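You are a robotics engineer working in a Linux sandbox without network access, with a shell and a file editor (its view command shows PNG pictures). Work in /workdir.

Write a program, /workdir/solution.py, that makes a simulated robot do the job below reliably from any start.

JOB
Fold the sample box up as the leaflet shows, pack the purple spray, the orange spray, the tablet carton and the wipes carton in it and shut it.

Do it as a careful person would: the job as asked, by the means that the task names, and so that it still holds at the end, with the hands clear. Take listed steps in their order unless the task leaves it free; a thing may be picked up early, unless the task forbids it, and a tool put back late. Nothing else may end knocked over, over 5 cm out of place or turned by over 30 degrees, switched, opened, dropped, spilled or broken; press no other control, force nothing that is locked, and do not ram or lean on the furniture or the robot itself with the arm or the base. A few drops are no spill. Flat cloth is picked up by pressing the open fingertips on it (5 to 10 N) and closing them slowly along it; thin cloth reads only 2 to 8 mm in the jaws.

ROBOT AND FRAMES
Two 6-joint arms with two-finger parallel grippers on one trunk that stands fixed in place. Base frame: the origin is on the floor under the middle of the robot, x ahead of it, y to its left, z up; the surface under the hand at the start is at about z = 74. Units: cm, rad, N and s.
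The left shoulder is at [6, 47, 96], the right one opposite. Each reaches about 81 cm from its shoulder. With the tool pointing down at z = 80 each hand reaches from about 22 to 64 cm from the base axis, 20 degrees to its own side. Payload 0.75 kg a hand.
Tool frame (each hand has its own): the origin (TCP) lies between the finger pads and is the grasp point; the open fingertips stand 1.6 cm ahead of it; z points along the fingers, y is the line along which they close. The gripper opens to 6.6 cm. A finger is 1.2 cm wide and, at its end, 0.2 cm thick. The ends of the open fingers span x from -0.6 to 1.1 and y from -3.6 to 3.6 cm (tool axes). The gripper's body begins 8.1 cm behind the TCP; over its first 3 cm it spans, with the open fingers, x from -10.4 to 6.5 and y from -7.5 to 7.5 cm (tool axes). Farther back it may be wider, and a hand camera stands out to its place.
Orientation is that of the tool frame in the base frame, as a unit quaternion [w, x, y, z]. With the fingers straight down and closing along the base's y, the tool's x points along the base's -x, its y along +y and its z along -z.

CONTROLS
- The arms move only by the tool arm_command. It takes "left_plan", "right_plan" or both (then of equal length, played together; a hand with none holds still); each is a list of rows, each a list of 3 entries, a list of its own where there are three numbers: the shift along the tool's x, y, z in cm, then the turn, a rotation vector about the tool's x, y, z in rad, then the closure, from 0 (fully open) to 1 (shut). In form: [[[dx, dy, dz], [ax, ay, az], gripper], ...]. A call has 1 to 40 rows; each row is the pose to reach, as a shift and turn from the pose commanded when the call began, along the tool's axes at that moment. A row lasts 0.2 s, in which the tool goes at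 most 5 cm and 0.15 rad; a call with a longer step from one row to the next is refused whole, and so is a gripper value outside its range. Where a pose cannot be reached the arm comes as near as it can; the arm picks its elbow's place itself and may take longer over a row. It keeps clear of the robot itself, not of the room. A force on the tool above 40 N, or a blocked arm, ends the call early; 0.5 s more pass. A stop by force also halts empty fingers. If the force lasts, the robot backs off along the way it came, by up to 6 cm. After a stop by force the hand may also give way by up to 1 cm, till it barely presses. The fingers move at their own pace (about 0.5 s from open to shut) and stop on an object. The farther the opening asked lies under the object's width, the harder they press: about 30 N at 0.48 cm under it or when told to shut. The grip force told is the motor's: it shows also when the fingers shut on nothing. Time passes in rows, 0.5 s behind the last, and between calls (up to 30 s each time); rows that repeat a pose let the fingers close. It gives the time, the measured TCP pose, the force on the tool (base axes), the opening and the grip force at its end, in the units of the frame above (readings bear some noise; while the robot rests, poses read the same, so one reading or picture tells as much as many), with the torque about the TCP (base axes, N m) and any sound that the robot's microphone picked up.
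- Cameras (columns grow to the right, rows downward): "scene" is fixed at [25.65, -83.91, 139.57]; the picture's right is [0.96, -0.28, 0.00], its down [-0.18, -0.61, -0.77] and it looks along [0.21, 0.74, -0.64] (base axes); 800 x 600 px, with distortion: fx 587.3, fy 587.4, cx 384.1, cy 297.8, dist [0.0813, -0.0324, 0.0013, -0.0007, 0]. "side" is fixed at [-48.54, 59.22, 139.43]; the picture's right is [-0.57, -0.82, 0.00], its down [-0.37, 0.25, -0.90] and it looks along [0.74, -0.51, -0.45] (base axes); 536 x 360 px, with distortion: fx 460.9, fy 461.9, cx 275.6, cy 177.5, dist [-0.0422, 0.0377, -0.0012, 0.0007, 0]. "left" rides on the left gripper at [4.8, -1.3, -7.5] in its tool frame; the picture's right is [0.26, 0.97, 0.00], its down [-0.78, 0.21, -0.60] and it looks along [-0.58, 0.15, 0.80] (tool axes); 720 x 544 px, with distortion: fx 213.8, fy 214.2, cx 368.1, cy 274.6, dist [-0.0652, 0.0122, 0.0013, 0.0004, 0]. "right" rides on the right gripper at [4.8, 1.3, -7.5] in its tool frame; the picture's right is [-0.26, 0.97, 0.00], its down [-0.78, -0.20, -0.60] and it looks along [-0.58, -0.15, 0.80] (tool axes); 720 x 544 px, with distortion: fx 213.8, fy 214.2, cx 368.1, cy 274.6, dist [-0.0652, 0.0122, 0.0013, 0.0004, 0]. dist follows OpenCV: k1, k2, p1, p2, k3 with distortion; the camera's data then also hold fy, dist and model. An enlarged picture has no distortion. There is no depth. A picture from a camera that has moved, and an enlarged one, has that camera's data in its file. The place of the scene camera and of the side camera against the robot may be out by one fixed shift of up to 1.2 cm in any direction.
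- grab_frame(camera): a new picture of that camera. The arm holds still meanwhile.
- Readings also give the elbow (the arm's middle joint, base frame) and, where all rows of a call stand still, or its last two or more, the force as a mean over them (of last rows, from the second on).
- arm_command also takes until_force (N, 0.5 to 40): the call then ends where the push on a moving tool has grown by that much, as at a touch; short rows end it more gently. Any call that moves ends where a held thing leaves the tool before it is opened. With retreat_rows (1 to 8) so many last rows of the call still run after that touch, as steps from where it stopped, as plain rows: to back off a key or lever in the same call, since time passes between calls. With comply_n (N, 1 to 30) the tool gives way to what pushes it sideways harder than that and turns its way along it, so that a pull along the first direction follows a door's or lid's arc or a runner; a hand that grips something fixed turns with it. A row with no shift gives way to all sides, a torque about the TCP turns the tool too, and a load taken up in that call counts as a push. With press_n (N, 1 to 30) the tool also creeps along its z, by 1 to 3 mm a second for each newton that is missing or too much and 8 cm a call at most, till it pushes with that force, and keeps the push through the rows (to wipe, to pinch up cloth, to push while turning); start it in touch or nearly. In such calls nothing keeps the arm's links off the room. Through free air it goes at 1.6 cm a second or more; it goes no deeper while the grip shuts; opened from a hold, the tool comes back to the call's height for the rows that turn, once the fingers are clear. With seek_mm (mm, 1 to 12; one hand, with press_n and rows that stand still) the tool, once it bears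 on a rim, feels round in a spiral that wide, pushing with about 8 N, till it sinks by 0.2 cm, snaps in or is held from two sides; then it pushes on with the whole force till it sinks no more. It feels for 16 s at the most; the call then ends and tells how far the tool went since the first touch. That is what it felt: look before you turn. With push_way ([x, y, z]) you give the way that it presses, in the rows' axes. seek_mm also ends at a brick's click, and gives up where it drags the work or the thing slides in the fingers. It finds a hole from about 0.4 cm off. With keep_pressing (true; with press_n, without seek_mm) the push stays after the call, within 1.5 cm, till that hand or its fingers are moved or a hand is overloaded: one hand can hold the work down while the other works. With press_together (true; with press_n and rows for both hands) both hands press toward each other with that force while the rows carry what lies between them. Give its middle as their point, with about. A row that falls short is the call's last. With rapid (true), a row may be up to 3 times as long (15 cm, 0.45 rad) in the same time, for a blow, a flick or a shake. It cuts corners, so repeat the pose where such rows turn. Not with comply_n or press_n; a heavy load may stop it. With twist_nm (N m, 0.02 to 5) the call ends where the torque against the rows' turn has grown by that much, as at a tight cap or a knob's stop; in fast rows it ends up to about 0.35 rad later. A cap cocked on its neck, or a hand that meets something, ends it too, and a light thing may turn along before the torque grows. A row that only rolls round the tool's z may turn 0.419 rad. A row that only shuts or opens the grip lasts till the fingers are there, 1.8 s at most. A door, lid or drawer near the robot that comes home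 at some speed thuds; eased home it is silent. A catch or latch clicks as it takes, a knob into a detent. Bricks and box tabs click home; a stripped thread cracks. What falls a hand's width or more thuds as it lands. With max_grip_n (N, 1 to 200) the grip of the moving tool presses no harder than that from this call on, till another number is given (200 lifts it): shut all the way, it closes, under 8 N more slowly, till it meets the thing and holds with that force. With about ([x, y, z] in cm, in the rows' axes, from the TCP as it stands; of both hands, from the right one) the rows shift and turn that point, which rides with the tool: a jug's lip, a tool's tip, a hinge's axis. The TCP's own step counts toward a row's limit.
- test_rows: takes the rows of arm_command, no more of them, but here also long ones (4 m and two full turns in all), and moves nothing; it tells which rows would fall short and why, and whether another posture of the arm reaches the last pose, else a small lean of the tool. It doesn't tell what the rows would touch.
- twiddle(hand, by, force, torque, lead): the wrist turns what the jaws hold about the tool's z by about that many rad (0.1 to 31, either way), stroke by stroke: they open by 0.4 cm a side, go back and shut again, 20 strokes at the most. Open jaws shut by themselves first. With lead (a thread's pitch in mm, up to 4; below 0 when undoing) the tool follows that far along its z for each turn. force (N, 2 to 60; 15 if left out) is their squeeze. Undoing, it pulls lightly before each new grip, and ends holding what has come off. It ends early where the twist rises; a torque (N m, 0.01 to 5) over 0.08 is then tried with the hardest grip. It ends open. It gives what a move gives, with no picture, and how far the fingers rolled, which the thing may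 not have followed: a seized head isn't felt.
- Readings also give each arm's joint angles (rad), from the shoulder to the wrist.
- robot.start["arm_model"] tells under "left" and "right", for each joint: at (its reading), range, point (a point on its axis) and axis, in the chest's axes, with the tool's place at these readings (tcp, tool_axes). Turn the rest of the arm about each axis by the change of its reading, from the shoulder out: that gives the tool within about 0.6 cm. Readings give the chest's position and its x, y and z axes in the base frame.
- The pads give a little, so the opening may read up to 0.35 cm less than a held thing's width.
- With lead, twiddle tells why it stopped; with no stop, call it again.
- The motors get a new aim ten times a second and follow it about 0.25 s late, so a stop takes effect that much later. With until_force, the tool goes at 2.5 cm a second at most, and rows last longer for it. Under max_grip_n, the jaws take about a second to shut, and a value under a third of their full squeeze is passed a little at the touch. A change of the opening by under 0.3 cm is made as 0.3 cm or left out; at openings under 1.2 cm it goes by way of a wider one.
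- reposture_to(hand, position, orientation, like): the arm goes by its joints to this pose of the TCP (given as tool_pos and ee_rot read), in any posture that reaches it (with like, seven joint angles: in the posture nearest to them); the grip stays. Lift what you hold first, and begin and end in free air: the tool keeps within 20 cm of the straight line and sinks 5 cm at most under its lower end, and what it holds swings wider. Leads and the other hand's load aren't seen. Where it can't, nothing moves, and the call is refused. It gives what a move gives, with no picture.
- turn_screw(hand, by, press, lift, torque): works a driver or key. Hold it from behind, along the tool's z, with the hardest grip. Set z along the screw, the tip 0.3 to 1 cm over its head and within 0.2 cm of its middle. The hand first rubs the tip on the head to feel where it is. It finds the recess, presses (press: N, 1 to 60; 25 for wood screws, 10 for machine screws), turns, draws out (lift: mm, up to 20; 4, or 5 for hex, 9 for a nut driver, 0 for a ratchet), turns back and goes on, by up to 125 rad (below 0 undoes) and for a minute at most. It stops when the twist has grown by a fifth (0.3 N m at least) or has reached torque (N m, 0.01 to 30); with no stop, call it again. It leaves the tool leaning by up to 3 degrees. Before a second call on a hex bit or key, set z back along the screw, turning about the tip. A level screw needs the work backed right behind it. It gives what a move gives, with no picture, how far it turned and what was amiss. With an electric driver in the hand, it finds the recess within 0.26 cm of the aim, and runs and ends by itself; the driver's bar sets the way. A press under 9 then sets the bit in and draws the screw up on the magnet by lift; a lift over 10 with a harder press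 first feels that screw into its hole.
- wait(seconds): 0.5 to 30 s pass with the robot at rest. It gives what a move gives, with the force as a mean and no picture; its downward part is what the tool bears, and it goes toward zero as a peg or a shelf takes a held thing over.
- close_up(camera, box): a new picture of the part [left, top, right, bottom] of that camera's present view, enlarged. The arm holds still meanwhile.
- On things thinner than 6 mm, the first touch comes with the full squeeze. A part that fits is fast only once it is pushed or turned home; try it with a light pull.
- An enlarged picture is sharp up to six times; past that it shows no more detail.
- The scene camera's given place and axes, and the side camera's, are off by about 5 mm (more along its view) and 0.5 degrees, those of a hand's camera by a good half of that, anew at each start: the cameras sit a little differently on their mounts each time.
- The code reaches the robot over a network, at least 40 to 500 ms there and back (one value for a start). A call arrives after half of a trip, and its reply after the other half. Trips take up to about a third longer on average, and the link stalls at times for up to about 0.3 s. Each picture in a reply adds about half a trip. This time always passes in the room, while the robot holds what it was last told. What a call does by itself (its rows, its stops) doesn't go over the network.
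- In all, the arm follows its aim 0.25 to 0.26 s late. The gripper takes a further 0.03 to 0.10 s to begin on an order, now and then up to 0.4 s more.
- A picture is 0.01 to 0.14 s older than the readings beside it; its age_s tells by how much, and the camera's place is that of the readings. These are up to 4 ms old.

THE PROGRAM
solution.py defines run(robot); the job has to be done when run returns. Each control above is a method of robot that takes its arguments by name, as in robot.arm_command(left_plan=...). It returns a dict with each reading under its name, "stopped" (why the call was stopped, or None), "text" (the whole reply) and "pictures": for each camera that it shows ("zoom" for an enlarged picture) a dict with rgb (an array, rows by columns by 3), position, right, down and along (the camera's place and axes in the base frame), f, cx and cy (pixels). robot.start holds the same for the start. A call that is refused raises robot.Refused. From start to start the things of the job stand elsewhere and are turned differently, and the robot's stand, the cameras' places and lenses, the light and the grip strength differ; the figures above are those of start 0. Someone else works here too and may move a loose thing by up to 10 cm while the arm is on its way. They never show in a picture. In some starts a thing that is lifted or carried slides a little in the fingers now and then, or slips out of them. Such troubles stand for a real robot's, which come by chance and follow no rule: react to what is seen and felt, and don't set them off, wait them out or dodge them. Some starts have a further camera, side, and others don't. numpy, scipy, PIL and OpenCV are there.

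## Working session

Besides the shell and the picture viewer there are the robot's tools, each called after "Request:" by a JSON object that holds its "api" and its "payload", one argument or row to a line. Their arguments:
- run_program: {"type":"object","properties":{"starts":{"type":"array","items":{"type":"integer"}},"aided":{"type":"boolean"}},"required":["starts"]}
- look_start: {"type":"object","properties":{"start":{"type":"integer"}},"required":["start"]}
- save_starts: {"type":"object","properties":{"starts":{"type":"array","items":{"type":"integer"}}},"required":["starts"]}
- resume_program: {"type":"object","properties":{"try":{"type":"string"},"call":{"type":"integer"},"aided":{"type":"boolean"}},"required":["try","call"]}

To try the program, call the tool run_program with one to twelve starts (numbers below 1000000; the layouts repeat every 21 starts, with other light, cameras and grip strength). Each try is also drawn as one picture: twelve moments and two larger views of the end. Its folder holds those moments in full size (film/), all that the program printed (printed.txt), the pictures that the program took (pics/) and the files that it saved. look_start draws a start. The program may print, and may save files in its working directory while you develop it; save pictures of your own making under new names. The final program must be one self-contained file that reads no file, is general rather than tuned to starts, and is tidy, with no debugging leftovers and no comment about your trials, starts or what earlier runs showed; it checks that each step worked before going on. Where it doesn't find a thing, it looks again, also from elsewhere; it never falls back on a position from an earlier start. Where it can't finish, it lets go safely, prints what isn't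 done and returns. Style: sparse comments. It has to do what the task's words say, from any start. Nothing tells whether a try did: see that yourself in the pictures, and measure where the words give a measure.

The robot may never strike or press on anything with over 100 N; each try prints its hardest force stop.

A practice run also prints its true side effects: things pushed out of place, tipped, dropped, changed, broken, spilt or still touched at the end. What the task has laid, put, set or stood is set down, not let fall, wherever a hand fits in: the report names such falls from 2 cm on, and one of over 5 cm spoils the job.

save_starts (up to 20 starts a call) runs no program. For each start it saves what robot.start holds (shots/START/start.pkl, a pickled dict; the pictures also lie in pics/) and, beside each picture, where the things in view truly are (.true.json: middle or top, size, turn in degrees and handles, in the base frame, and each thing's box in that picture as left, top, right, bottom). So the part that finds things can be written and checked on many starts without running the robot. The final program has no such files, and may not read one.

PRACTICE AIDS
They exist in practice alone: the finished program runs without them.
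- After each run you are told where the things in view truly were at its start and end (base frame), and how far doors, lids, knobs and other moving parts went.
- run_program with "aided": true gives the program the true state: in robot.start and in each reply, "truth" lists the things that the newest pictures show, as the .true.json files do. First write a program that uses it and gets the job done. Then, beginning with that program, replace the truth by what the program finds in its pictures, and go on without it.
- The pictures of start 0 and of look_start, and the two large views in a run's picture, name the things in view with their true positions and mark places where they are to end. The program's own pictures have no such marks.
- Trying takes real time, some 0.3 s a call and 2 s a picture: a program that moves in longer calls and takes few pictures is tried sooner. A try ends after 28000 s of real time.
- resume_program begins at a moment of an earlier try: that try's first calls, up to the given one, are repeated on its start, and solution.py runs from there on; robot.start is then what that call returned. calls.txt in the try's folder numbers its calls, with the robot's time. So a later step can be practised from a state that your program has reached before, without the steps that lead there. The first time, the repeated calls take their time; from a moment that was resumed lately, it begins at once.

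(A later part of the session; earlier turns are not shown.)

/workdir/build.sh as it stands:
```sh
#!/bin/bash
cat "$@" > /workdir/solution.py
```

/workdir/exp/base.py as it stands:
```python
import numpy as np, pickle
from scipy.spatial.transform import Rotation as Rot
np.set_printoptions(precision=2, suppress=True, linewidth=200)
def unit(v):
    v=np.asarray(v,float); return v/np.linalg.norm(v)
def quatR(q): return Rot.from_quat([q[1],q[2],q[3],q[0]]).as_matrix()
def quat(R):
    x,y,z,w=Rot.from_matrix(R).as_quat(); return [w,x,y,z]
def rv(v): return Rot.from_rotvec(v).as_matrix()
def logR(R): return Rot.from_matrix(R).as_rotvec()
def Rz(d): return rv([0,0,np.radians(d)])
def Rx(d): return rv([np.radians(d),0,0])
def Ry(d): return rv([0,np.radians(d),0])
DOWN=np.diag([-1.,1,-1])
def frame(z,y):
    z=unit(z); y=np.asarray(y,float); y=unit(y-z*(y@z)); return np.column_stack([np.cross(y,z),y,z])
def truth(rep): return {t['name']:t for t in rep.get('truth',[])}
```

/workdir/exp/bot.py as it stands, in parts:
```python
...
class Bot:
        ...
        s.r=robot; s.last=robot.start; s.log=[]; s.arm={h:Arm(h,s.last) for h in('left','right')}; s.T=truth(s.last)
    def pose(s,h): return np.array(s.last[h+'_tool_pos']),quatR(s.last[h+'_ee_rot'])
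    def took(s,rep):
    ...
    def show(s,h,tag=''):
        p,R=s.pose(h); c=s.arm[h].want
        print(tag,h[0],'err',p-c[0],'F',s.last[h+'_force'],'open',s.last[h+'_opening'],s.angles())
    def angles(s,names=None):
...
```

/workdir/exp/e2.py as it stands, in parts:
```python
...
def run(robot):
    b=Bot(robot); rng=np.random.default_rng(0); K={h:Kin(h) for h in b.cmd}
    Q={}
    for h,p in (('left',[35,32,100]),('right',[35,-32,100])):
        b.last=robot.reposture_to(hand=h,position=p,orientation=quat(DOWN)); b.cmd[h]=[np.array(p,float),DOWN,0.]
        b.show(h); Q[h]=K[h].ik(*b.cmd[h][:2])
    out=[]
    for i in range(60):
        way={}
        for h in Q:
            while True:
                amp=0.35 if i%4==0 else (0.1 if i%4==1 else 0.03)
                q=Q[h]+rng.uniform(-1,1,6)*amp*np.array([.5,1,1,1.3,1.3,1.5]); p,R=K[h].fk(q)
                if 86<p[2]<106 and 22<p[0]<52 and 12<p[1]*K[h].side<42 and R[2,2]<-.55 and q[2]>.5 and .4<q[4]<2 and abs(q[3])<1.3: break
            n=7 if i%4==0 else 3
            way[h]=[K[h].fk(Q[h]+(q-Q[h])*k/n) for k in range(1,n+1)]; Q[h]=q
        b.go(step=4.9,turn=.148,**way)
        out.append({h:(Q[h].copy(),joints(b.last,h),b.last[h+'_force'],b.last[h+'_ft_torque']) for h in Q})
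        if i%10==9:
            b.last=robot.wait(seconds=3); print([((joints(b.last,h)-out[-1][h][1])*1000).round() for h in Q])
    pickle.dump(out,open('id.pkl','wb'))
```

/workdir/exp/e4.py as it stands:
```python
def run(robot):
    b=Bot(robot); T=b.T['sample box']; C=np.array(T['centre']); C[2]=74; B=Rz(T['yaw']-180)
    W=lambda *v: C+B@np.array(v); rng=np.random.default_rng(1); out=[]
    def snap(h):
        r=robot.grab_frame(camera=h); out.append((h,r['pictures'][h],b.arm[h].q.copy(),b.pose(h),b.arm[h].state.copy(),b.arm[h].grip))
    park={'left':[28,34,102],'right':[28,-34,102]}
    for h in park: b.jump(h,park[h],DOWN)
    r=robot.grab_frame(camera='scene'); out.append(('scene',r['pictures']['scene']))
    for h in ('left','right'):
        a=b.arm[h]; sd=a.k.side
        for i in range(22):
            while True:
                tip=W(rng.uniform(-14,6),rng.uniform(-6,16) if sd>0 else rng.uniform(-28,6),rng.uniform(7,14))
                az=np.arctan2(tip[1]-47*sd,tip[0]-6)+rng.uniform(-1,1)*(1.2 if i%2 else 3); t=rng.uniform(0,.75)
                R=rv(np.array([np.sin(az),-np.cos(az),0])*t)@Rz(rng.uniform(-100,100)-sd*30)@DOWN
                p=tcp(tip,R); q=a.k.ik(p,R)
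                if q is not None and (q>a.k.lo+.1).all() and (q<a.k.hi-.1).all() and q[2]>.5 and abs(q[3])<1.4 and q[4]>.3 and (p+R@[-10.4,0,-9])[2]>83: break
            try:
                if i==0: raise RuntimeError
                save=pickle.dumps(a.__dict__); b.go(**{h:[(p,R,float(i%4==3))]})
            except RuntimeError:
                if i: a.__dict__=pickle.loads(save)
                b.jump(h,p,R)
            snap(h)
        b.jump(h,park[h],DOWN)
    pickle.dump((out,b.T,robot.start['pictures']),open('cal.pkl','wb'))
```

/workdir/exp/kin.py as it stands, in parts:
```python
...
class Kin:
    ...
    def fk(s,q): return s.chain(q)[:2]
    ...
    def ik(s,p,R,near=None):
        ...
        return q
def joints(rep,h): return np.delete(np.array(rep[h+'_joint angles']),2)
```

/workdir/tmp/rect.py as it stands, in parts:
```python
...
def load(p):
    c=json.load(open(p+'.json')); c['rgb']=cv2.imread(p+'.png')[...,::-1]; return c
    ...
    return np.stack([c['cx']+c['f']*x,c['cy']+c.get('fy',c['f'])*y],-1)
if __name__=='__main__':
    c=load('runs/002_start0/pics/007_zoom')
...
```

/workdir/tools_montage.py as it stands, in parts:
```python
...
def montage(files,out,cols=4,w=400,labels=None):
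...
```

Request:
{"api": "run_program", "payload": {
  "starts": [16,9],
  "aided": true
}}

```text
start 16: the program crashed; ended at 6 s after 5 calls; force stops 0; side effects: none; picture: runs/006_start16/film.png
truly, at the start (base frame, cm): sample box middle [41.3, -4.1, 74.2], turned 176.0 degrees; purple spray middle [40.2, 25.5, 76.1], turned -78.0 degrees; sample box inside top [41.3, -4.3, 74.3], turned 176.0 degrees; orange spray middle [41.5, 19.3, 76.1], turned -78.0 degrees; tablet carton middle [54.9, 23.1, 75.1], turned -90.0 degrees; wipes carton middle [62.2, 25.2, 75.0], turned 104.0 degrees; bottle rest middle [40.8, 22.4, 74.6], turned -79.0 degrees; sample box right side middle [29.2, -3.4, 74.2], turned to -0.0 degrees (shut 90.0, open 0.0); sample box inner wall middle [42.3, 11.8, 74.1], turned to 0.0 degrees (shut 90.0, open 0.0); sample box wall top middle [42.1, 9.2, 74.1], turned to 0.0 degrees (shut 90.0, open 0.0); sample box right front ear middle [29.9, 7.3, 74.1], turned to -0.0 degrees (shut 90.0, open 0.0); sample box front wall middle [41.9, 6.4, 74.1], turned to -0.0 degrees (shut 90.0, open 0.0); sample box right back ear middle [28.6, -13.9, 74.2], turned to 0.0 degrees (shut 90.0, open 0.0); sample box back wall middle [40.6, -14.7, 74.1], turned to -0.0 degrees (shut 90.0, open 0.0); sample box left side middle [53.3, -4.9, 74.2], turned to -0.0 degrees (shut 90.0, open 0.0); sample box left front ear middle [54.0, 5.8, 74.2], turned to 0.0 degrees (shut 90.0, open 0.0)
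truly, at the end (base frame, cm): sample box middle [41.3, -4.1, 74.2], turned 176.0 degrees; purple spray middle [40.2, 25.5, 76.1], turned -78.0 degrees; sample box inside top [41.3, -4.3, 74.3], turned 176.0 degrees; orange spray middle [41.5, 19.3, 76.1], turned -78.0 degrees; tablet carton middle [54.9, 23.1, 75.1], turned -90.0 degrees; wipes carton middle [62.2, 25.2, 75.0], turned 104.0 degrees; sample box inner wall middle [42.3, 11.8, 74.1], turned to 0.0 degrees (shut 90.0, open 0.0); sample box wall top middle [42.1, 9.2, 74.1], turned to 0.0 degrees (shut 90.0, open 0.0); sample box front wall middle [41.9, 6.4, 74.1], turned to -0.0 degrees (shut 90.0, open 0.0); sample box right front ear middle [29.9, 7.3, 74.1], turned to -0.0 degrees (shut 90.0, open 0.0); bottle rest middle [40.8, 22.4, 74.6], turned -79.0 degrees; sample box left front ear middle [54.0, 5.8, 74.2], turned to 0.0 degrees (shut 90.0, open 0.0); sample box right side middle [29.2, -3.4, 74.2], turned to -0.0 degrees (shut 90.0, open 0.0); sample box left side middle [53.3, -4.9, 74.2], turned to -0.0 degrees (shut 90.0, open 0.0); sample box back wall middle [40.6, -14.7, 74.1], turned to -0.0 degrees (shut 90.0, open 0.0); sample box right back ear middle [28.6, -13.9, 74.2], turned to 0.0 degrees (shut 90.0, open 0.0)
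truly, parts that move: sample box right side turns from 90 (shut) to 0 (open) degrees: -0 at the start, -0 to -0 on the way, -0 at the end; sample box inner wall turns from 90 (shut) to 0 (open) degrees: 0 at the start, 0 to 0 on the way, 0 at the end; sample box wall top turns from 90 (shut) to 0 (open) degrees: 0 at the start, 0 to 0 on the way, 0 at the end; sample box right front ear turns from 90 (shut) to 0 (open) degrees: -0 at the start, -0 to -0 on the way, -0 at the end; sample box front wall turns from 90 (shut) to 0 (open) degrees: -0 at the start, -0 to -0 on the way, -0 at the end; sample box right back ear turns from 90 (shut) to 0 (open) degrees: 0 at the start, 0 to 0 on the way, 0 at the end; sample box back wall turns from 90 (shut) to 0 (open) degrees: -0 at the start, -0 to -0 on the way, -0 at the end; sample box left side turns from 90 (shut) to 0 (open) degrees: -0 at the start, -0 to -0 on the way, -0 at the end
Traceback (most recent call last):
  File "solution.py", line 135, in run
    save=pickle.dumps(a.__dict__); b.go(**{h:[(p,R,float(i%4==3))]})
_pickle.PicklingError: Can't pickle <class '<run_path>.Kin'>: import of module '<run_path>' failed

start 9: the program crashed; ended at 6 s after 5 calls; force stops 0; side effects: none; picture: runs/006_start9/film.png
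truly, at the start (base frame, cm): sample box middle [38.3, -8.9, 74.1], turned 176.0 degrees; purple spray middle [27.6, 26.2, 76.1], turned -92.0 degrees; sample box inside top [38.3, -9.1, 74.3], turned 176.0 degrees; orange spray middle [27.4, 19.8, 76.1], turned -92.0 degrees; tablet carton middle [50.3, 14.1, 75.1], turned 4.0 degrees; wipes carton middle [51.7, 25.2, 75.0], turned 37.0 degrees; bottle rest middle [27.4, 23.0, 74.6], turned -92.0 degrees; sample box right side middle [26.3, -8.1, 74.1], turned to 0.0 degrees (shut 90.0, open 0.0); sample box right front ear middle [27.0, 2.6, 74.1], turned to -0.0 degrees (shut 90.0, open 0.0); sample box inner wall middle [39.4, 7.0, 74.1], turned to 0.0 degrees (shut 90.0, open 0.0); sample box right back ear middle [25.6, -18.6, 74.1], turned to 0.0 degrees (shut 90.0, open 0.0); sample box front wall middle [39.0, 1.6, 74.1], turned to -0.0 degrees (shut 90.0, open 0.0); sample box wall top middle [39.2, 4.4, 74.1], turned to -0.0 degrees (shut 90.0, open 0.0); sample box back wall middle [37.6, -19.5, 74.1], turned to -0.0 degrees (shut 90.0, open 0.0); sample box left side middle [50.3, -9.7, 74.1], turned to 0.0 degrees (shut 90.0, open 0.0); sample box right lid wing middle [25.9, -29.1, 74.1], turned to 0.0 degrees (shut 90.0, open 0.0)
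truly, at the end (base frame, cm): sample box middle [38.3, -8.9, 74.1], turned 176.0 degrees; purple spray middle [27.6, 26.2, 76.1], turned -92.0 degrees; sample box inside top [38.3, -9.1, 74.3], turned 176.0 degrees; orange spray middle [27.4, 19.8, 76.1], turned -92.0 degrees; tablet carton middle [50.3, 14.1, 75.1], turned 4.0 degrees; wipes carton middle [51.7, 25.2, 75.0], turned 37.0 degrees; sample box wall top middle [39.2, 4.4, 74.1], turned to -0.0 degrees (shut 90.0, open 0.0); sample box inner wall middle [39.4, 7.0, 74.1], turned to 0.0 degrees (shut 90.0, open 0.0); sample box front wall middle [39.0, 1.6, 74.1], turned to -0.0 degrees (shut 90.0, open 0.0); sample box right front ear middle [27.0, 2.6, 74.1], turned to -0.0 degrees (shut 90.0, open 0.0); sample box left front ear middle [51.0, 1.0, 74.1], turned to -0.0 degrees (shut 90.0, open 0.0); sample box right side middle [26.3, -8.1, 74.1], turned to 0.0 degrees (shut 90.0, open 0.0); bottle rest middle [27.4, 23.0, 74.6], turned -92.0 degrees; sample box left side middle [50.3, -9.7, 74.1], turned to 0.0 degrees (shut 90.0, open 0.0); sample box back wall middle [37.6, -19.5, 74.1], turned to -0.0 degrees (shut 90.0, open 0.0); sample box right back ear middle [25.6, -18.6, 74.1], turned to 0.0 degrees (shut 90.0, open 0.0)
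truly, parts that move: sample box right side turns from 90 (shut) to 0 (open) degrees: 0 at the start, 0 to 0 on the way, 0 at the end; sample box right front ear turns from 90 (shut) to 0 (open) degrees: -0 at the start, -0 to -0 on the way, -0 at the end; sample box inner wall turns from 90 (shut) to 0 (open) degrees: 0 at the start, 0 to 0 on the way, 0 at the end; sample box right back ear turns from 90 (shut) to 0 (open) degrees: 0 at the start, 0 to 0 on the way, 0 at the end; sample box front wall turns from 90 (shut) to 0 (open) degrees: -0 at the start, -0 to -0 on the way, -0 at the end; sample box wall top turns from 90 (shut) to 0 (open) degrees: -0 at the start, -0 to -0 on the way, -0 at the end; sample box back wall turns from 90 (shut) to 0 (open) degrees: -0 at the start, -0 to -0 on the way, -0 at the end; sample box left side turns from 90 (shut) to 0 (open) degrees: 0 at the start, 0 to 0 on the way, 0 at the end
Traceback (most recent call last):
  File "solution.py", line 135, in run
    save=pickle.dumps(a.__dict__); b.go(**{h:[(p,R,float(i%4==3))]})
_pickle.PicklingError: Can't pickle <class '<run_path>.Kin'>: import of module '<run_path>' failed
```

```bash
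cd /workdir; cat > mock.py <<'E'
"""kinematics-only stand-in to catch crashes and reach errors: python3 mock.py START [start.pkl]"""
import sys,json,runpy,os,pickle
exec(open('/workdir/exp/base.py').read()); exec(open('/workdir/exp/kin.py').read())
class Mock:
    class Refused(Exception): pass
    def __init__(s,n):
        s.start=pickle.load(open(f'/workdir/shots/{n}/start.pkl','rb')); T={}
        for c in ['scene','left','right','side']:
            for t in json.load(open(f'/workdir/shots/{n}/pics/000_{c}.true.json'))['things']: T[t['name']]=t
        s.start['truth']=s.T=list(T.values()); s.t=0; s.K={h:Kin(h) for h in('left','right')}; s.calls=0
        s.cmd={h:(np.array(s.start[h+'_tool_pos']),DOWN) for h in s.K}; s.q={h:joints(s.start,h) for h in s.K}; s.g={h:0 for h in s.K}
    def rep(s):
        s.calls+=1; r={'stopped':None,'text':'time','time_s':round(s.t,1),'truth':s.T,'pictures':{}}
        for h in s.K:
            q=s.q[h].copy(); q[1]+=0.018; p,R=s.K[h].fk(q)
            r.update({h+'_tool_pos':p.tolist(),h+'_ee_rot':quat(R),h+'_joint angles':np.insert(q,2,0).tolist(),h+'_force':[0,0,0],h+'_ft_torque':[0,0,0],h+'_opening':6.6*(1-s.g[h]),h+'_finger_force':0})
        return r
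    def arm_command(s,left_plan=None,right_plan=None,**k):
        for h,P in(('left',left_plan),('right',right_plan)):
            if not P: continue
            assert 1<=len(P)<=40; p0,R0=s.cmd[h]; pp,RR=p0,R0
            for d,a,g in P:
                p,R=p0+R0@d,R0@rv(a); assert 0<=g<=1
                if np.linalg.norm(p-pp)>5 or np.linalg.norm(logR(RR.T@R))>.15: raise s.Refused(f'step {np.linalg.norm(p-pp)} {np.linalg.norm(logR(RR.T@R))}')
                q=s.K[h].ik(p,R,s.q[h]); assert q is not None,(h,p); s.q[h]=q; pp,RR=p,R; s.g[h]=g
            s.cmd[h]=(p,R); n=len(P)
        s.t+=n*.2+1; return s.rep()
    def reposture_to(s,hand,position,orientation,like=None):
        s.cmd[hand]=(np.array(position),quatR(orientation)); s.q[hand]=s.K[hand].ik(*s.cmd[hand]); assert s.q[hand] is not None; s.t+=2; return s.rep()
    def wait(s,seconds): s.t+=seconds; return s.rep()
    def grab_frame(s,camera): return {'pictures':{camera:s.start['pictures'][camera]},'truth':s.T}
    def close_up(s,camera,box): return {'pictures':{'zoom':s.start['pictures'][camera]},'truth':s.T}
if __name__=='__main__':
    m=Mock(int(sys.argv[1])); os.makedirs('/tmp/mk',exist_ok=True); os.chdir('/tmp/mk')
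    runpy.run_path('/workdir/solution.py')['run'](m); print('mock ok',m.t,m.calls)
E
sed -i 's/save=pickle.dumps(a.__dict__)/save=copy.deepcopy(a.__dict__)/; s/a.__dict__=pickle.loads(save)/a.__dict__=save/' exp/e4.py; sed -i '1s/.*/import numpy as np, pickle, copy/' exp/base.py
./build.sh exp/base.py exp/kin.py exp/bot.py exp/e4.py; python3 mock.py 16 | tail -3; python3 mock.py 9 | tail -3
```

```text
mock ok 183.19999999999996 48
mock ok 176.20000000000002 48
```

Request:
{"api": "run_program", "payload": {
  "starts": [16,9],
  "aided": true
}}

```text
start 16: the program ran to its end; ended at 180 s after 93 calls; force stops 0; side effects: none; picture: runs/007_start16/film.png
truly, at the start (base frame, cm): sample box middle [41.3, -4.1, 74.2], turned 176.0 degrees; purple spray middle [40.2, 25.5, 76.1], turned -78.0 degrees; sample box inside top [41.3, -4.3, 74.3], turned 176.0 degrees; orange spray middle [41.5, 19.3, 76.1], turned -78.0 degrees; tablet carton middle [54.9, 23.1, 75.1], turned -90.0 degrees; wipes carton middle [62.2, 25.2, 75.0], turned 104.0 degrees; bottle rest middle [40.8, 22.4, 74.6], turned -79.0 degrees; sample box right side middle [29.2, -3.4, 74.2], turned to -0.0 degrees (shut 90.0, open 0.0); sample box inner wall middle [42.3, 11.8, 74.1], turned to 0.0 degrees (shut 90.0, open 0.0); sample box wall top middle [42.1, 9.2, 74.1], turned to 0.0 degrees (shut 90.0, open 0.0); sample box right front ear middle [29.9, 7.3, 74.1], turned to -0.0 degrees (shut 90.0, open 0.0); sample box front wall middle [41.9, 6.4, 74.1], turned to -0.0 degrees (shut 90.0, open 0.0); sample box right back ear middle [28.6, -13.9, 74.2], turned to 0.0 degrees (shut 90.0, open 0.0); sample box back wall middle [40.6, -14.7, 74.1], turned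 to -0.0 degrees (shut 90.0, open 0.0); sample box left side middle [53.3, -4.9, 74.2], turned to -0.0 degrees (shut 90.0, open 0.0); sample box left front ear middle [54.0, 5.8, 74.2], turned to 0.0 degrees (shut 90.0, open 0.0)
truly, at the end (base frame, cm): sample box middle [41.3, -4.1, 74.2], turned 176.0 degrees; purple spray middle [40.2, 25.5, 76.1], turned -78.0 degrees; sample box inside top [41.3, -4.3, 74.3], turned 176.0 degrees; orange spray middle [41.5, 19.3, 76.1], turned -78.0 degrees; tablet carton middle [54.9, 23.1, 75.1], turned -90.0 degrees; wipes carton middle [62.2, 25.2, 75.0], turned 104.0 degrees; sample box right lid wing middle [29.0, -24.3, 74.1], turned to 0.0 degrees (shut 90.0, open 0.0); sample box lid flap middle [39.4, -34.3, 74.1], turned to 0.0 degrees (shut 90.0, open 0.0); sample box lid middle [40.0, -24.7, 74.1], turned to 0.0 degrees (shut 90.0, open 0.0); bottle rest middle [40.8, 22.4, 74.6], turned -79.0 degrees; sample box right back ear middle [28.6, -13.9, 74.2], turned to 0.0 degrees (shut 90.0, open 0.0); sample box back wall middle [40.6, -14.7, 74.1], turned to -0.0 degrees (shut 90.0, open 0.0); sample box left lid wing middle [51.0, -25.7, 74.1], turned to 0.0 degrees (shut 90.0, open 0.0); sample box inner wall middle [42.3, 11.8, 74.1], turned to 0.0 degrees (shut 90.0, open 0.0); sample box right front ear middle [29.9, 7.3, 74.1], turned to -0.0 degrees (shut 90.0, open 0.0); sample box wall top middle [42.1, 9.2, 74.1], turned to 0.0 degrees (shut 90.0, open 0.0)
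truly, parts that move: sample box right side turns from 90 (shut) to 0 (open) degrees: -0 at the start, -0 to -0 on the way, -0 at the end; sample box inner wall turns from 90 (shut) to 0 (open) degrees: 0 at the start, 0 to 0 on the way, 0 at the end; sample box wall top turns from 90 (shut) to 0 (open) degrees: 0 at the start, 0 to 0 on the way, 0 at the end; sample box right front ear turns from 90 (shut) to 0 (open) degrees: -0 at the start, -0 to -0 on the way, -0 at the end; sample box front wall turns from 90 (shut) to 0 (open) degrees: -0 at the start, -0 to -0 on the way, -0 at the end; sample box right back ear turns from 90 (shut) to 0 (open) degrees: 0 at the start, 0 to 0 on the way, 0 at the end; sample box back wall turns from 90 (shut) to 0 (open) degrees: -0 at the start, -0 to -0 on the way, -0 at the end; sample box left side turns from 90 (shut) to 0 (open) degrees: -0 at the start, -0 to -0 on the way, -0 at the end

start 9: the program crashed; ended at 150 s after 83 calls; force stops 0; side effects: none; picture: runs/007_start9/film.png
truly, at the start (base frame, cm): sample box middle [38.3, -8.9, 74.1], turned 176.0 degrees; purple spray middle [27.6, 26.2, 76.1], turned -92.0 degrees; sample box inside top [38.3, -9.1, 74.3], turned 176.0 degrees; orange spray middle [27.4, 19.8, 76.1], turned -92.0 degrees; tablet carton middle [50.3, 14.1, 75.1], turned 4.0 degrees; wipes carton middle [51.7, 25.2, 75.0], turned 37.0 degrees; bottle rest middle [27.4, 23.0, 74.6], turned -92.0 degrees; sample box right side middle [26.3, -8.1, 74.1], turned to 0.0 degrees (shut 90.0, open 0.0); sample box right front ear middle [27.0, 2.6, 74.1], turned to -0.0 degrees (shut 90.0, open 0.0); sample box inner wall middle [39.4, 7.0, 74.1], turned to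 0.0 degrees (shut 90.0, open 0.0); sample box right back ear middle [25.6, -18.6, 74.1], turned to 0.0 degrees (shut 90.0, open 0.0); sample box front wall middle [39.0, 1.6, 74.1], turned to -0.0 degrees (shut 90.0, open 0.0); sample box wall top middle [39.2, 4.4, 74.1], turned to -0.0 degrees (shut 90.0, open 0.0); sample box back wall middle [37.6, -19.5, 74.1], turned to -0.0 degrees (shut 90.0, open 0.0); sample box left side middle [50.3, -9.7, 74.1], turned to 0.0 degrees (shut 90.0, open 0.0); sample box right lid wing middle [25.9, -29.1, 74.1], turned to 0.0 degrees (shut 90.0, open 0.0)
truly, at the end (base frame, cm): sample box middle [38.3, -8.9, 74.1], turned 176.0 degrees; purple spray middle [27.6, 26.2, 76.1], turned -92.0 degrees; sample box inside top [38.3, -9.1, 74.3], turned 176.0 degrees; orange spray middle [27.4, 19.8, 76.1], turned -92.0 degrees; tablet carton middle [50.3, 14.1, 75.1], turned 4.0 degrees; wipes carton middle [51.7, 25.2, 75.0], turned 37.0 degrees; sample box lid middle [36.9, -29.5, 74.1], turned to 0.0 degrees (shut 90.0, open 0.0); sample box back wall middle [37.6, -19.5, 74.1], turned to -0.0 degrees (shut 90.0, open 0.0); sample box right lid wing middle [25.9, -29.1, 74.1], turned to 0.0 degrees (shut 90.0, open 0.0); sample box lid flap middle [36.3, -39.1, 74.1], turned to 0.0 degrees (shut 90.0, open 0.0); sample box left lid wing middle [47.9, -30.6, 74.1], turned to 0.0 degrees (shut 90.0, open 0.0); sample box right back ear middle [25.6, -18.6, 74.1], turned to 0.0 degrees (shut 90.0, open 0.0); sample box left back ear middle [49.6, -20.2, 74.1], turned to 0.0 degrees (shut 90.0, open 0.0); sample box right side middle [26.3, -8.1, 74.1], turned to 0.0 degrees (shut 90.0, open 0.0); sample box left side middle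 [50.3, -9.7, 74.1], turned to 0.0 degrees (shut 90.0, open 0.0); bottle rest middle [27.4, 23.0, 74.6], turned -92.0 degrees
truly, parts that move: sample box right side turns from 90 (shut) to 0 (open) degrees: 0 at the start, 0 to 0 on the way, 0 at the end; sample box right front ear turns from 90 (shut) to 0 (open) degrees: -0 at the start, -0 to -0 on the way, -0 at the end; sample box inner wall turns from 90 (shut) to 0 (open) degrees: 0 at the start, 0 to 0 on the way, 0 at the end; sample box right back ear turns from 90 (shut) to 0 (open) degrees: 0 at the start, 0 to 0 on the way, 0 at the end; sample box front wall turns from 90 (shut) to 0 (open) degrees: -0 at the start, -0 to -0 on the way, -0 at the end; sample box wall top turns from 90 (shut) to 0 (open) degrees: -0 at the start, -0 to -0 on the way, -0 at the end; sample box back wall turns from 90 (shut) to 0 (open) degrees: -0 at the start, -0 to -0 on the way, -0 at the end; sample box left side turns from 90 (shut) to 0 (open) degrees: 0 at the start, 0 to 0 on the way, 0 at the end
Traceback (most recent call last):
  File "solution.py", line 135, in run
    save=copy.deepcopy(a.__dict__); b.go(**{h:[(p,R,float(i%4==3))]})
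                                    ~~~~^^^^^^^^^^^^^^^^^^^^^^^^^^^^^
  File "solution.py", line 96, in go
    P={h:s.rows(h,w,step,turn) for h,w in(('left',left),('right',right)) if w}
         ~~~~~~^^^^^^^^^^^^^^^
  File "solution.py", line 94, in rows
    return a.aims(out)
           ~~~~~~^^^^^
  File "solution.py", line 62, in aims
    if q is None or (q<s.k.lo).any() or (q>s.k.hi).any(): raise RuntimeError(f'{s.h} cannot reach {p} {q}')
                                                          ^^^^^^^^^^^^^^^^^^^^^^^^^^^^^^^^^^^^^^^^^^^^^^^^^
RuntimeError: right cannot reach [ 24.3  -33.25  83.84] [ 1.14 -0.14  2.8  -1.24  0.61 -3.08]

During handling of the above exception, another exception occurred:

Traceback (most recent call last):
  File "solution.py", line 138, in run
    b.jump(h,p,R)
    ~~~~~~^^^^^^^
  File "solution.py", line 78, in jump
    rep=s.r.reposture_to(hand=h,position=list(map(float,p)),orientation=quat(R),like=np.insert(q,2,0).tolist())
Refused: it found no way there; nothing moved
```

```bash
cd /workdir; cat > tmp/flatfit.py <<'E'
exec(open('exp/base.py').read()); exec(open('exp/kin.py').read())
import cv2,json,glob
from scipy.ndimage import map_coordinates
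def load(p):
    c=json.load(open(p+'.json')); c['rgb']=cv2.imread(p+'.png')[...,::-1]; return c
def camRT(c):
    R=np.column_stack([c['right'],c['down'],c['along']]); u,_,v=np.linalg.svd(R); return u@v,np.array(c['position'],float)
def proj(c,R,t,P):
    v=(P-t)@R; z=np.maximum(v[...,2],1e-3); x=v[...,0]/z; y=v[...,1]/z; r=x*x+y*y
    if 'dist' in c:
        k1,k2,p1,p2,k3=c['dist']; s=1+k1*r+k2*r*r+k3*r**3
        x,y=x*s+2*p1*x*y+p2*(r+2*x*x),y*s+p1*(r+2*y*y)+2*p2*x*y
    return np.stack([c['cx']+c['f']*x,c['cy']+c.get('fy',c['f'])*y],-1)
HALF=[(0,18.2),(3.67,18.2),(3.8,18.48),(6.8,18.48),(6.9,18.2),(9.0,18.2),(9.35,12.95),(9.9,12.95),(9.9,13.72),(13.2,13.72),(14.2,11.7),(14.2,7.83),(14.42,7.83),(14.42,-7.83),(14.2,-7.83),(14.2,-11.45),(13.2,-13.4),(9.9,-13.4),(9.8,-13.65),(11.5,-15.3),(13.1,-18),(13.1,-26.1),(9.2,-27.6),(9.2,-28.3),(8.65,-28.3),(7.5,-32.25),(0,-32.25)]
def samples(half=HALF):
    P,N,I=[],[],[]
    for s in(1,-1):
        for i,(a,b) in enumerate(zip(half,half[1:])):
            a=np.array(a)*[s,1]; b=np.array(b)*[s,1]; L=np.linalg.norm(b-a)
            if L<1.5: continue
            d=(b-a)/L
            for u in np.arange(.35,L-.3,.35): P.append([*(a+d*u),.3]); N.append([-d[1]*s,d[0]*s,0]); I.append(i)
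    return np.array(P),np.array(N),np.array(I)
def cardness(rgb):
    f=cv2.GaussianBlur(rgb.astype(np.float32),(0,0),.8); return f[...,0]-f[...,2],f.mean(2)
def fit(c,P,N,R,t,ranges=(30,20,12,6,4,3),dbg=None):
    A,L=cardness(c['rgb']); H,Wd=A.shape; R0,t0=R,t
    fing=cv2.dilate((cv2.GaussianBlur(L,(0,0),2)<55).astype(np.uint8),np.ones((5,5)))
    for rg in ranges:
        uv=proj(c,R,t,P); n=proj(c,R,t,P+N*.05)-uv; tg=proj(c,R,t,P+np.cross(N,[0,0,1])*.05)-uv
        nn=np.stack([-tg[:,1],tg[:,0]],1); nn/=np.linalg.norm(nn,axis=1)[:,None]; nn*=np.sign((nn*n).sum(1))[:,None]
        ok=(((P-t)@R)[:,2]>2)&(uv[:,0]>5)&(uv[:,0]<Wd-6)&(uv[:,1]>5)&(uv[:,1]<H-6)
        s=np.arange(-rg-3,rg+3.1,.5); pts=uv[:,None]+nn[:,None]*s[:,None]
        prof=map_coordinates(A,[pts[...,1],pts[...,0]],order=1,mode='nearest')
        g=prof[:,:-4]-prof[:,4:]; g=g[:,4:-4]; ss=s[6:-6]; k=g.argmax(1); ar=np.arange(len(k)); kk=np.clip(k,1,len(ss)-2)
        a,b_,cc=g[ar,kk-1],g[ar,kk],g[ar,kk+1]; off=ss[kk]+.5*np.clip(.5*(a-cc)/np.minimum(a-2*b_+cc,-1e-6),-1,1)
        hit=uv+nn*off[:,None]; o=np.clip(hit+nn*4,0,[Wd-1,H-1]).astype(int)
        ok&=(b_>10)&(k==kk)&(fing[o[:,1],o[:,0]]==0)
        if ok.sum()<20: return None
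        for it in range(4):
            f=lambda x:((proj(c,R@rv(x[3:]),t+x[:3],P[ok])-hit[ok])*nn[ok]).sum(1)
            r=f(np.zeros(6)); J=np.stack([(f(np.eye(6)[i]*1e-4)-r)/1e-4 for i in range(6)],1)
            w=1/(1+(r/(rg*.25))**2)**2; Hh=J.T@(J*w[:,None]); pr=np.array([1,1,1,400,400,400.])*.3
            x=-np.linalg.solve(Hh+np.diag(pr),J.T@(w*r)+pr*np.r_[t-t0,logR(R0.T@R)]); R=R@rv(x[3:]); t=t+x[:3]
    if dbg is not None:
        im=np.ascontiguousarray(c['rgb'][...,::-1])
        for u,o in zip(proj(c,R,t,P),ok):
            if np.abs(u).max()<2000: cv2.circle(im,tuple(int(v) for v in u.round()),1,(0,255,0) if o else (0,0,255),-1)
        dbg.append(im)
    res=np.full(len(P),np.nan); res[ok]=-r/((n*nn).sum(1)[ok]/.05)
    return R,t,np.median(np.abs(r)),ok.sum(),np.linalg.inv(Hh+np.diag(pr)),res
def boxpose(T):
    loc={'back wall':(0,-10.57),'front wall':(0,10.56),'inner wall':(0,16.0),'left side':(12.07,0),'right side':(-12.07,0),'wall top':(0,13.3),'right front ear':(-12.06,10.73),'left front ear':(12.06,10.73),'right back ear':(-12.02,-10.55),'left back ear':(12.02,-10.55),'lid':(0,-20.67),'right lid wing':(-11.01,-20.98),'left lid wing':(11.01,-20.98),'':(0,0)}
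    a=np.array([complex(*v) for k,v in loc.items() if ('sample box '+k).strip() in T]); b=np.array([complex(*T[('sample box '+k).strip()]['centre'][:2]) for k in loc if ('sample box '+k).strip() in T])
    r=((b-b.mean())*np.conj(a-a.mean())).sum(); r/=abs(r); o=b.mean()-r*a.mean(); return np.array([o.real,o.imag,74.]),Rz(np.degrees(np.angle(r)))
CAM={h:(np.array([4.8,-1.3*s,-7.5]),None) for h,s in(('left',1),('right',-1))}
if __name__=='__main__':
    from tools_montage import montage
    np.set_printoptions(precision=2)
    RES=[];OUT={}
    for st in (16,9):
        T={}
        for cn in ['scene','left','right','side']:
            for t in json.load(open(f'shots/{st}/pics/000_{cn}.true.json'))['things']: T[t['name']]=t
        C,B=boxpose(T); P,N,I=samples(); P=P@B.T+C; N=N@B.T; dbg=[]
        S=pickle.load(open(f'shots/{st}/start.pkl','rb'))
        for h in('left','right'):
            Rc,tc=camRT(S['pictures'][h]); Rt=quatR(S[h+'_ee_rot']); hR=Rt.T@Rc; ht=Rt.T@(tc-S[h+'_tool_pos']); print(st,h,ht)
            for f in sorted(glob.glob(f'runs/007_start{st}/pics/*_{h}.png'))[1:]:
                c=load(f[:-4]); R0,t0=camRT(c); o=fit(c,P,N,R0,t0,dbg=dbg)
                if o is None: continue
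                R,t,m,n,cov,res=o; Rt0=R0@hR.T; p0=t0-Rt0@ht; Rt1=R@hR.T; p1=t-Rt1@ht
                q=Kin(h).ik(p0,Rt0)
                if m<.5 and np.sqrt(np.diag(cov)[:3].max())<.12:
                    RES.append(res); OUT.setdefault((st,h),[]).append((q,p0,Rt0,p1,Rt1,cov))
                    if st==16: print(f[-13:-10],q,'dp',p1-p0,'dR(tool)',np.degrees(logR(Rt0.T@Rt1)).round(1),round(m,2),n)
        if st==16: montage(dbg[::4],'tmp/m.png',4,480)
    RES=np.array(RES)
    print([(i,round(float(np.nanmedian(RES[:,I==i])),2)) for i in np.unique(I)])
    pickle.dump(OUT,open('tmp/cal.pkl','wb'))
E
PYTHONPATH=. python3 tmp/flatfit.py
```

```text
Traceback (most recent call last):
  File "/workdir/tmp/flatfit.py", line 2, in <module>
    import cv2,json,glob
ModuleNotFoundError: No module named 'cv2'
```

View /workdir/tmp/m.png

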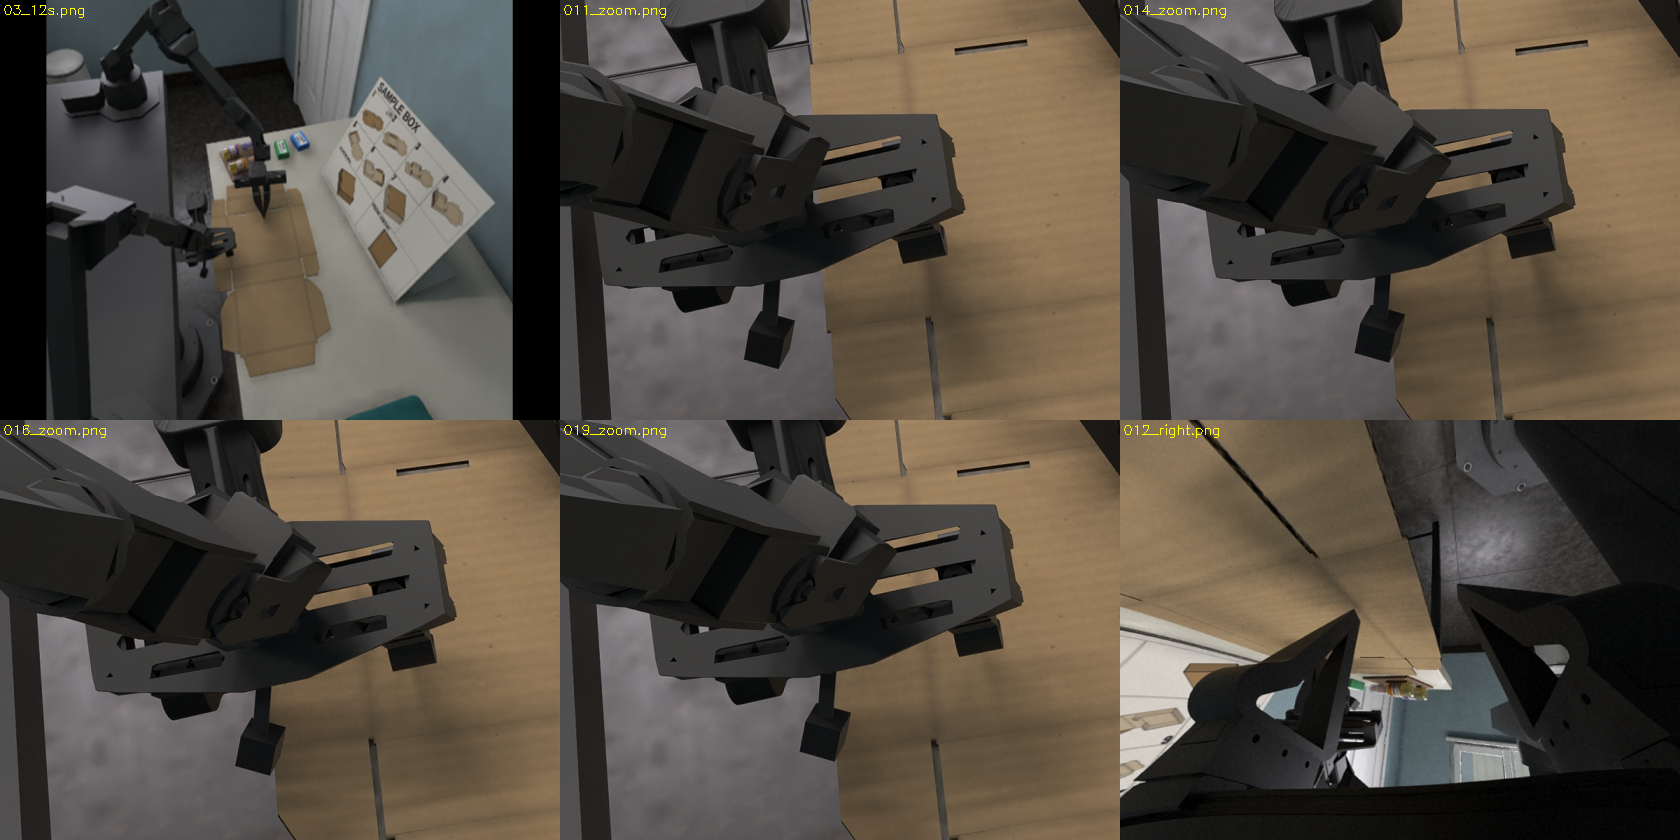

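```bash
cd /workdir; PYTHONPATH=$PYTHONPATH:. python3 tmp/flatfit.py
```

```text
16 left [ 4.76 -1.29 -7.37]
/01 [0.93 0.52 1.55 0.04 0.98 0.05] dp [ 0.76 -0.31 -0.24] dR(tool) [-5.2  1.3  7. ] 0.14 211
/01 [ 1.15  0.83  0.98 -0.37  1.01  2.23] dp [ 0.18 -0.43 -0.06] dR(tool) [ 1.7 -4.4  7. ] 0.16 201
/02 [ 1.34  0.71  1.21 -0.7   0.98  1.05] dp [ 0.35 -1.05  0.65] dR(tool) [-3.  -3.7  7.1] 0.15 193
/03 [ 0.56  0.82  1.03  0.57  1.43 -1.1 ] dp [-0.22 -0.23 -1.27] dR(tool) [-1.9  6.2  4.3] 0.16 267
/04 [ 0.73  0.5   1.53  0.34  0.94 -0.42] dp [ 0.19 -0.23 -0.82] dR(tool) [-4.2  3.1  7.2] 0.13 220
/05 [ 1.05  0.72  1.24 -0.41  1.29 -0.56] dp [ 0.87 -0.89  0.36] dR(tool) [-4.8  3.7  5.6] 0.16 214
16 right [ 4.83  1.29 -7.48]
062 [ 0.97  0.59  1.43 -0.32  1.08 -0.94] dp [-0.19 -0.42  0.21] dR(tool) [-0.6 -1.   1.7] 0.12 160
065 [ 1.16  0.5   1.56 -0.3   0.66  1.25] dp [-0.08 -0.36  0.17] dR(tool) [0.1 0.5 1.9] 0.13 165
067 [0.7  0.52 1.56 0.01 1.07 0.85] dp [-0.17 -0.08  0.4 ] dR(tool) [-0.9  0.8  1.7] 0.13 116
070 [ 0.44  0.2   2.08  0.61  0.34 -1.06] dp [-0.29 -0.61  0.36] dR(tool) [ 0.5 -0.6  2.4] 0.13 210
072 [ 1.01  0.51  1.66 -0.15  0.71  0.67] dp [-0.2  -0.37  0.27] dR(tool) [-0.3  0.3  2.2] 0.21 175
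077 [ 0.97  0.81  1.01  0.39  1.43 -0.02] dp [ 0.19 -0.16  0.54] dR(tool) [-1.3 -0.3  1.3] 0.19 126
080 [ 0.81 -0.05  2.31  0.03  0.76 -1.31] dp [-0.02 -0.3   0.19] dR(tool) [ 0.3 -0.8  2. ] 0.14 151
086 [ 0.79 -0.05  2.53  0.1   0.33 -1.42] dp [ 0.08 -0.51  0.33] dR(tool) [ 0.3 -0.4  2.2] 0.13 193
088 [0.82 0.19 2.18 0.21 0.63 0.97] dp [ 0.01 -0.13  0.46] dR(tool) [-0.5  0.4  2.1] 0.14 153
098 [0.36 0.73 1.34 0.15 1.62 0.37] dp [-0.03  0.15  0.44] dR(tool) [-1.5  0.   0.8] 0.09 120
105 [ 0.62  0.48  1.85  0.88  0.63 -2.03] dp [ 0.44 -0.65  0.29] dR(tool) [ 0.8 -0.8  1.9] 0.14 139
107 [ 0.85  0.73  1.19 -0.01  1.26 -1.29] dp [-0.01 -0.27  0.36] dR(tool) [-0.1 -1.3  1.4] 0.15 123
110 [0.93 0.93 0.76 0.03 1.4  1.56] dp [-0.03  0.    0.37] dR(tool) [0.1 1.3 1.2] 0.2 104
112 [0.92 0.23 2.01 0.   0.59 0.13] dp [-0.13 -0.38  0.4 ] dR(tool) [-0.5  0.   2.3] 0.11 210
9 left [ 4.8  -1.26 -7.38]
9 right [ 4.82  1.26 -7.45]
[(np.int64(0), -0.01), (np.int64(2), 0.0), (np.int64(4), -0.01), (np.int64(5), 0.02), (np.int64(8), 0.02), (np.int64(9), 0.02), (np.int64(10), 0.02), (np.int64(12), -0.01), (np.int64(14), -0.0), (np.int64(15), 0.0), (np.int64(16), 0.02), (np.int64(18), 0.06), (np.int64(19), 0.07), (np.int64(20), 0.01), (np.int64(21), 0.01), (np.int64(24), 0.0), (np.int64(25), -0.01)]
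```

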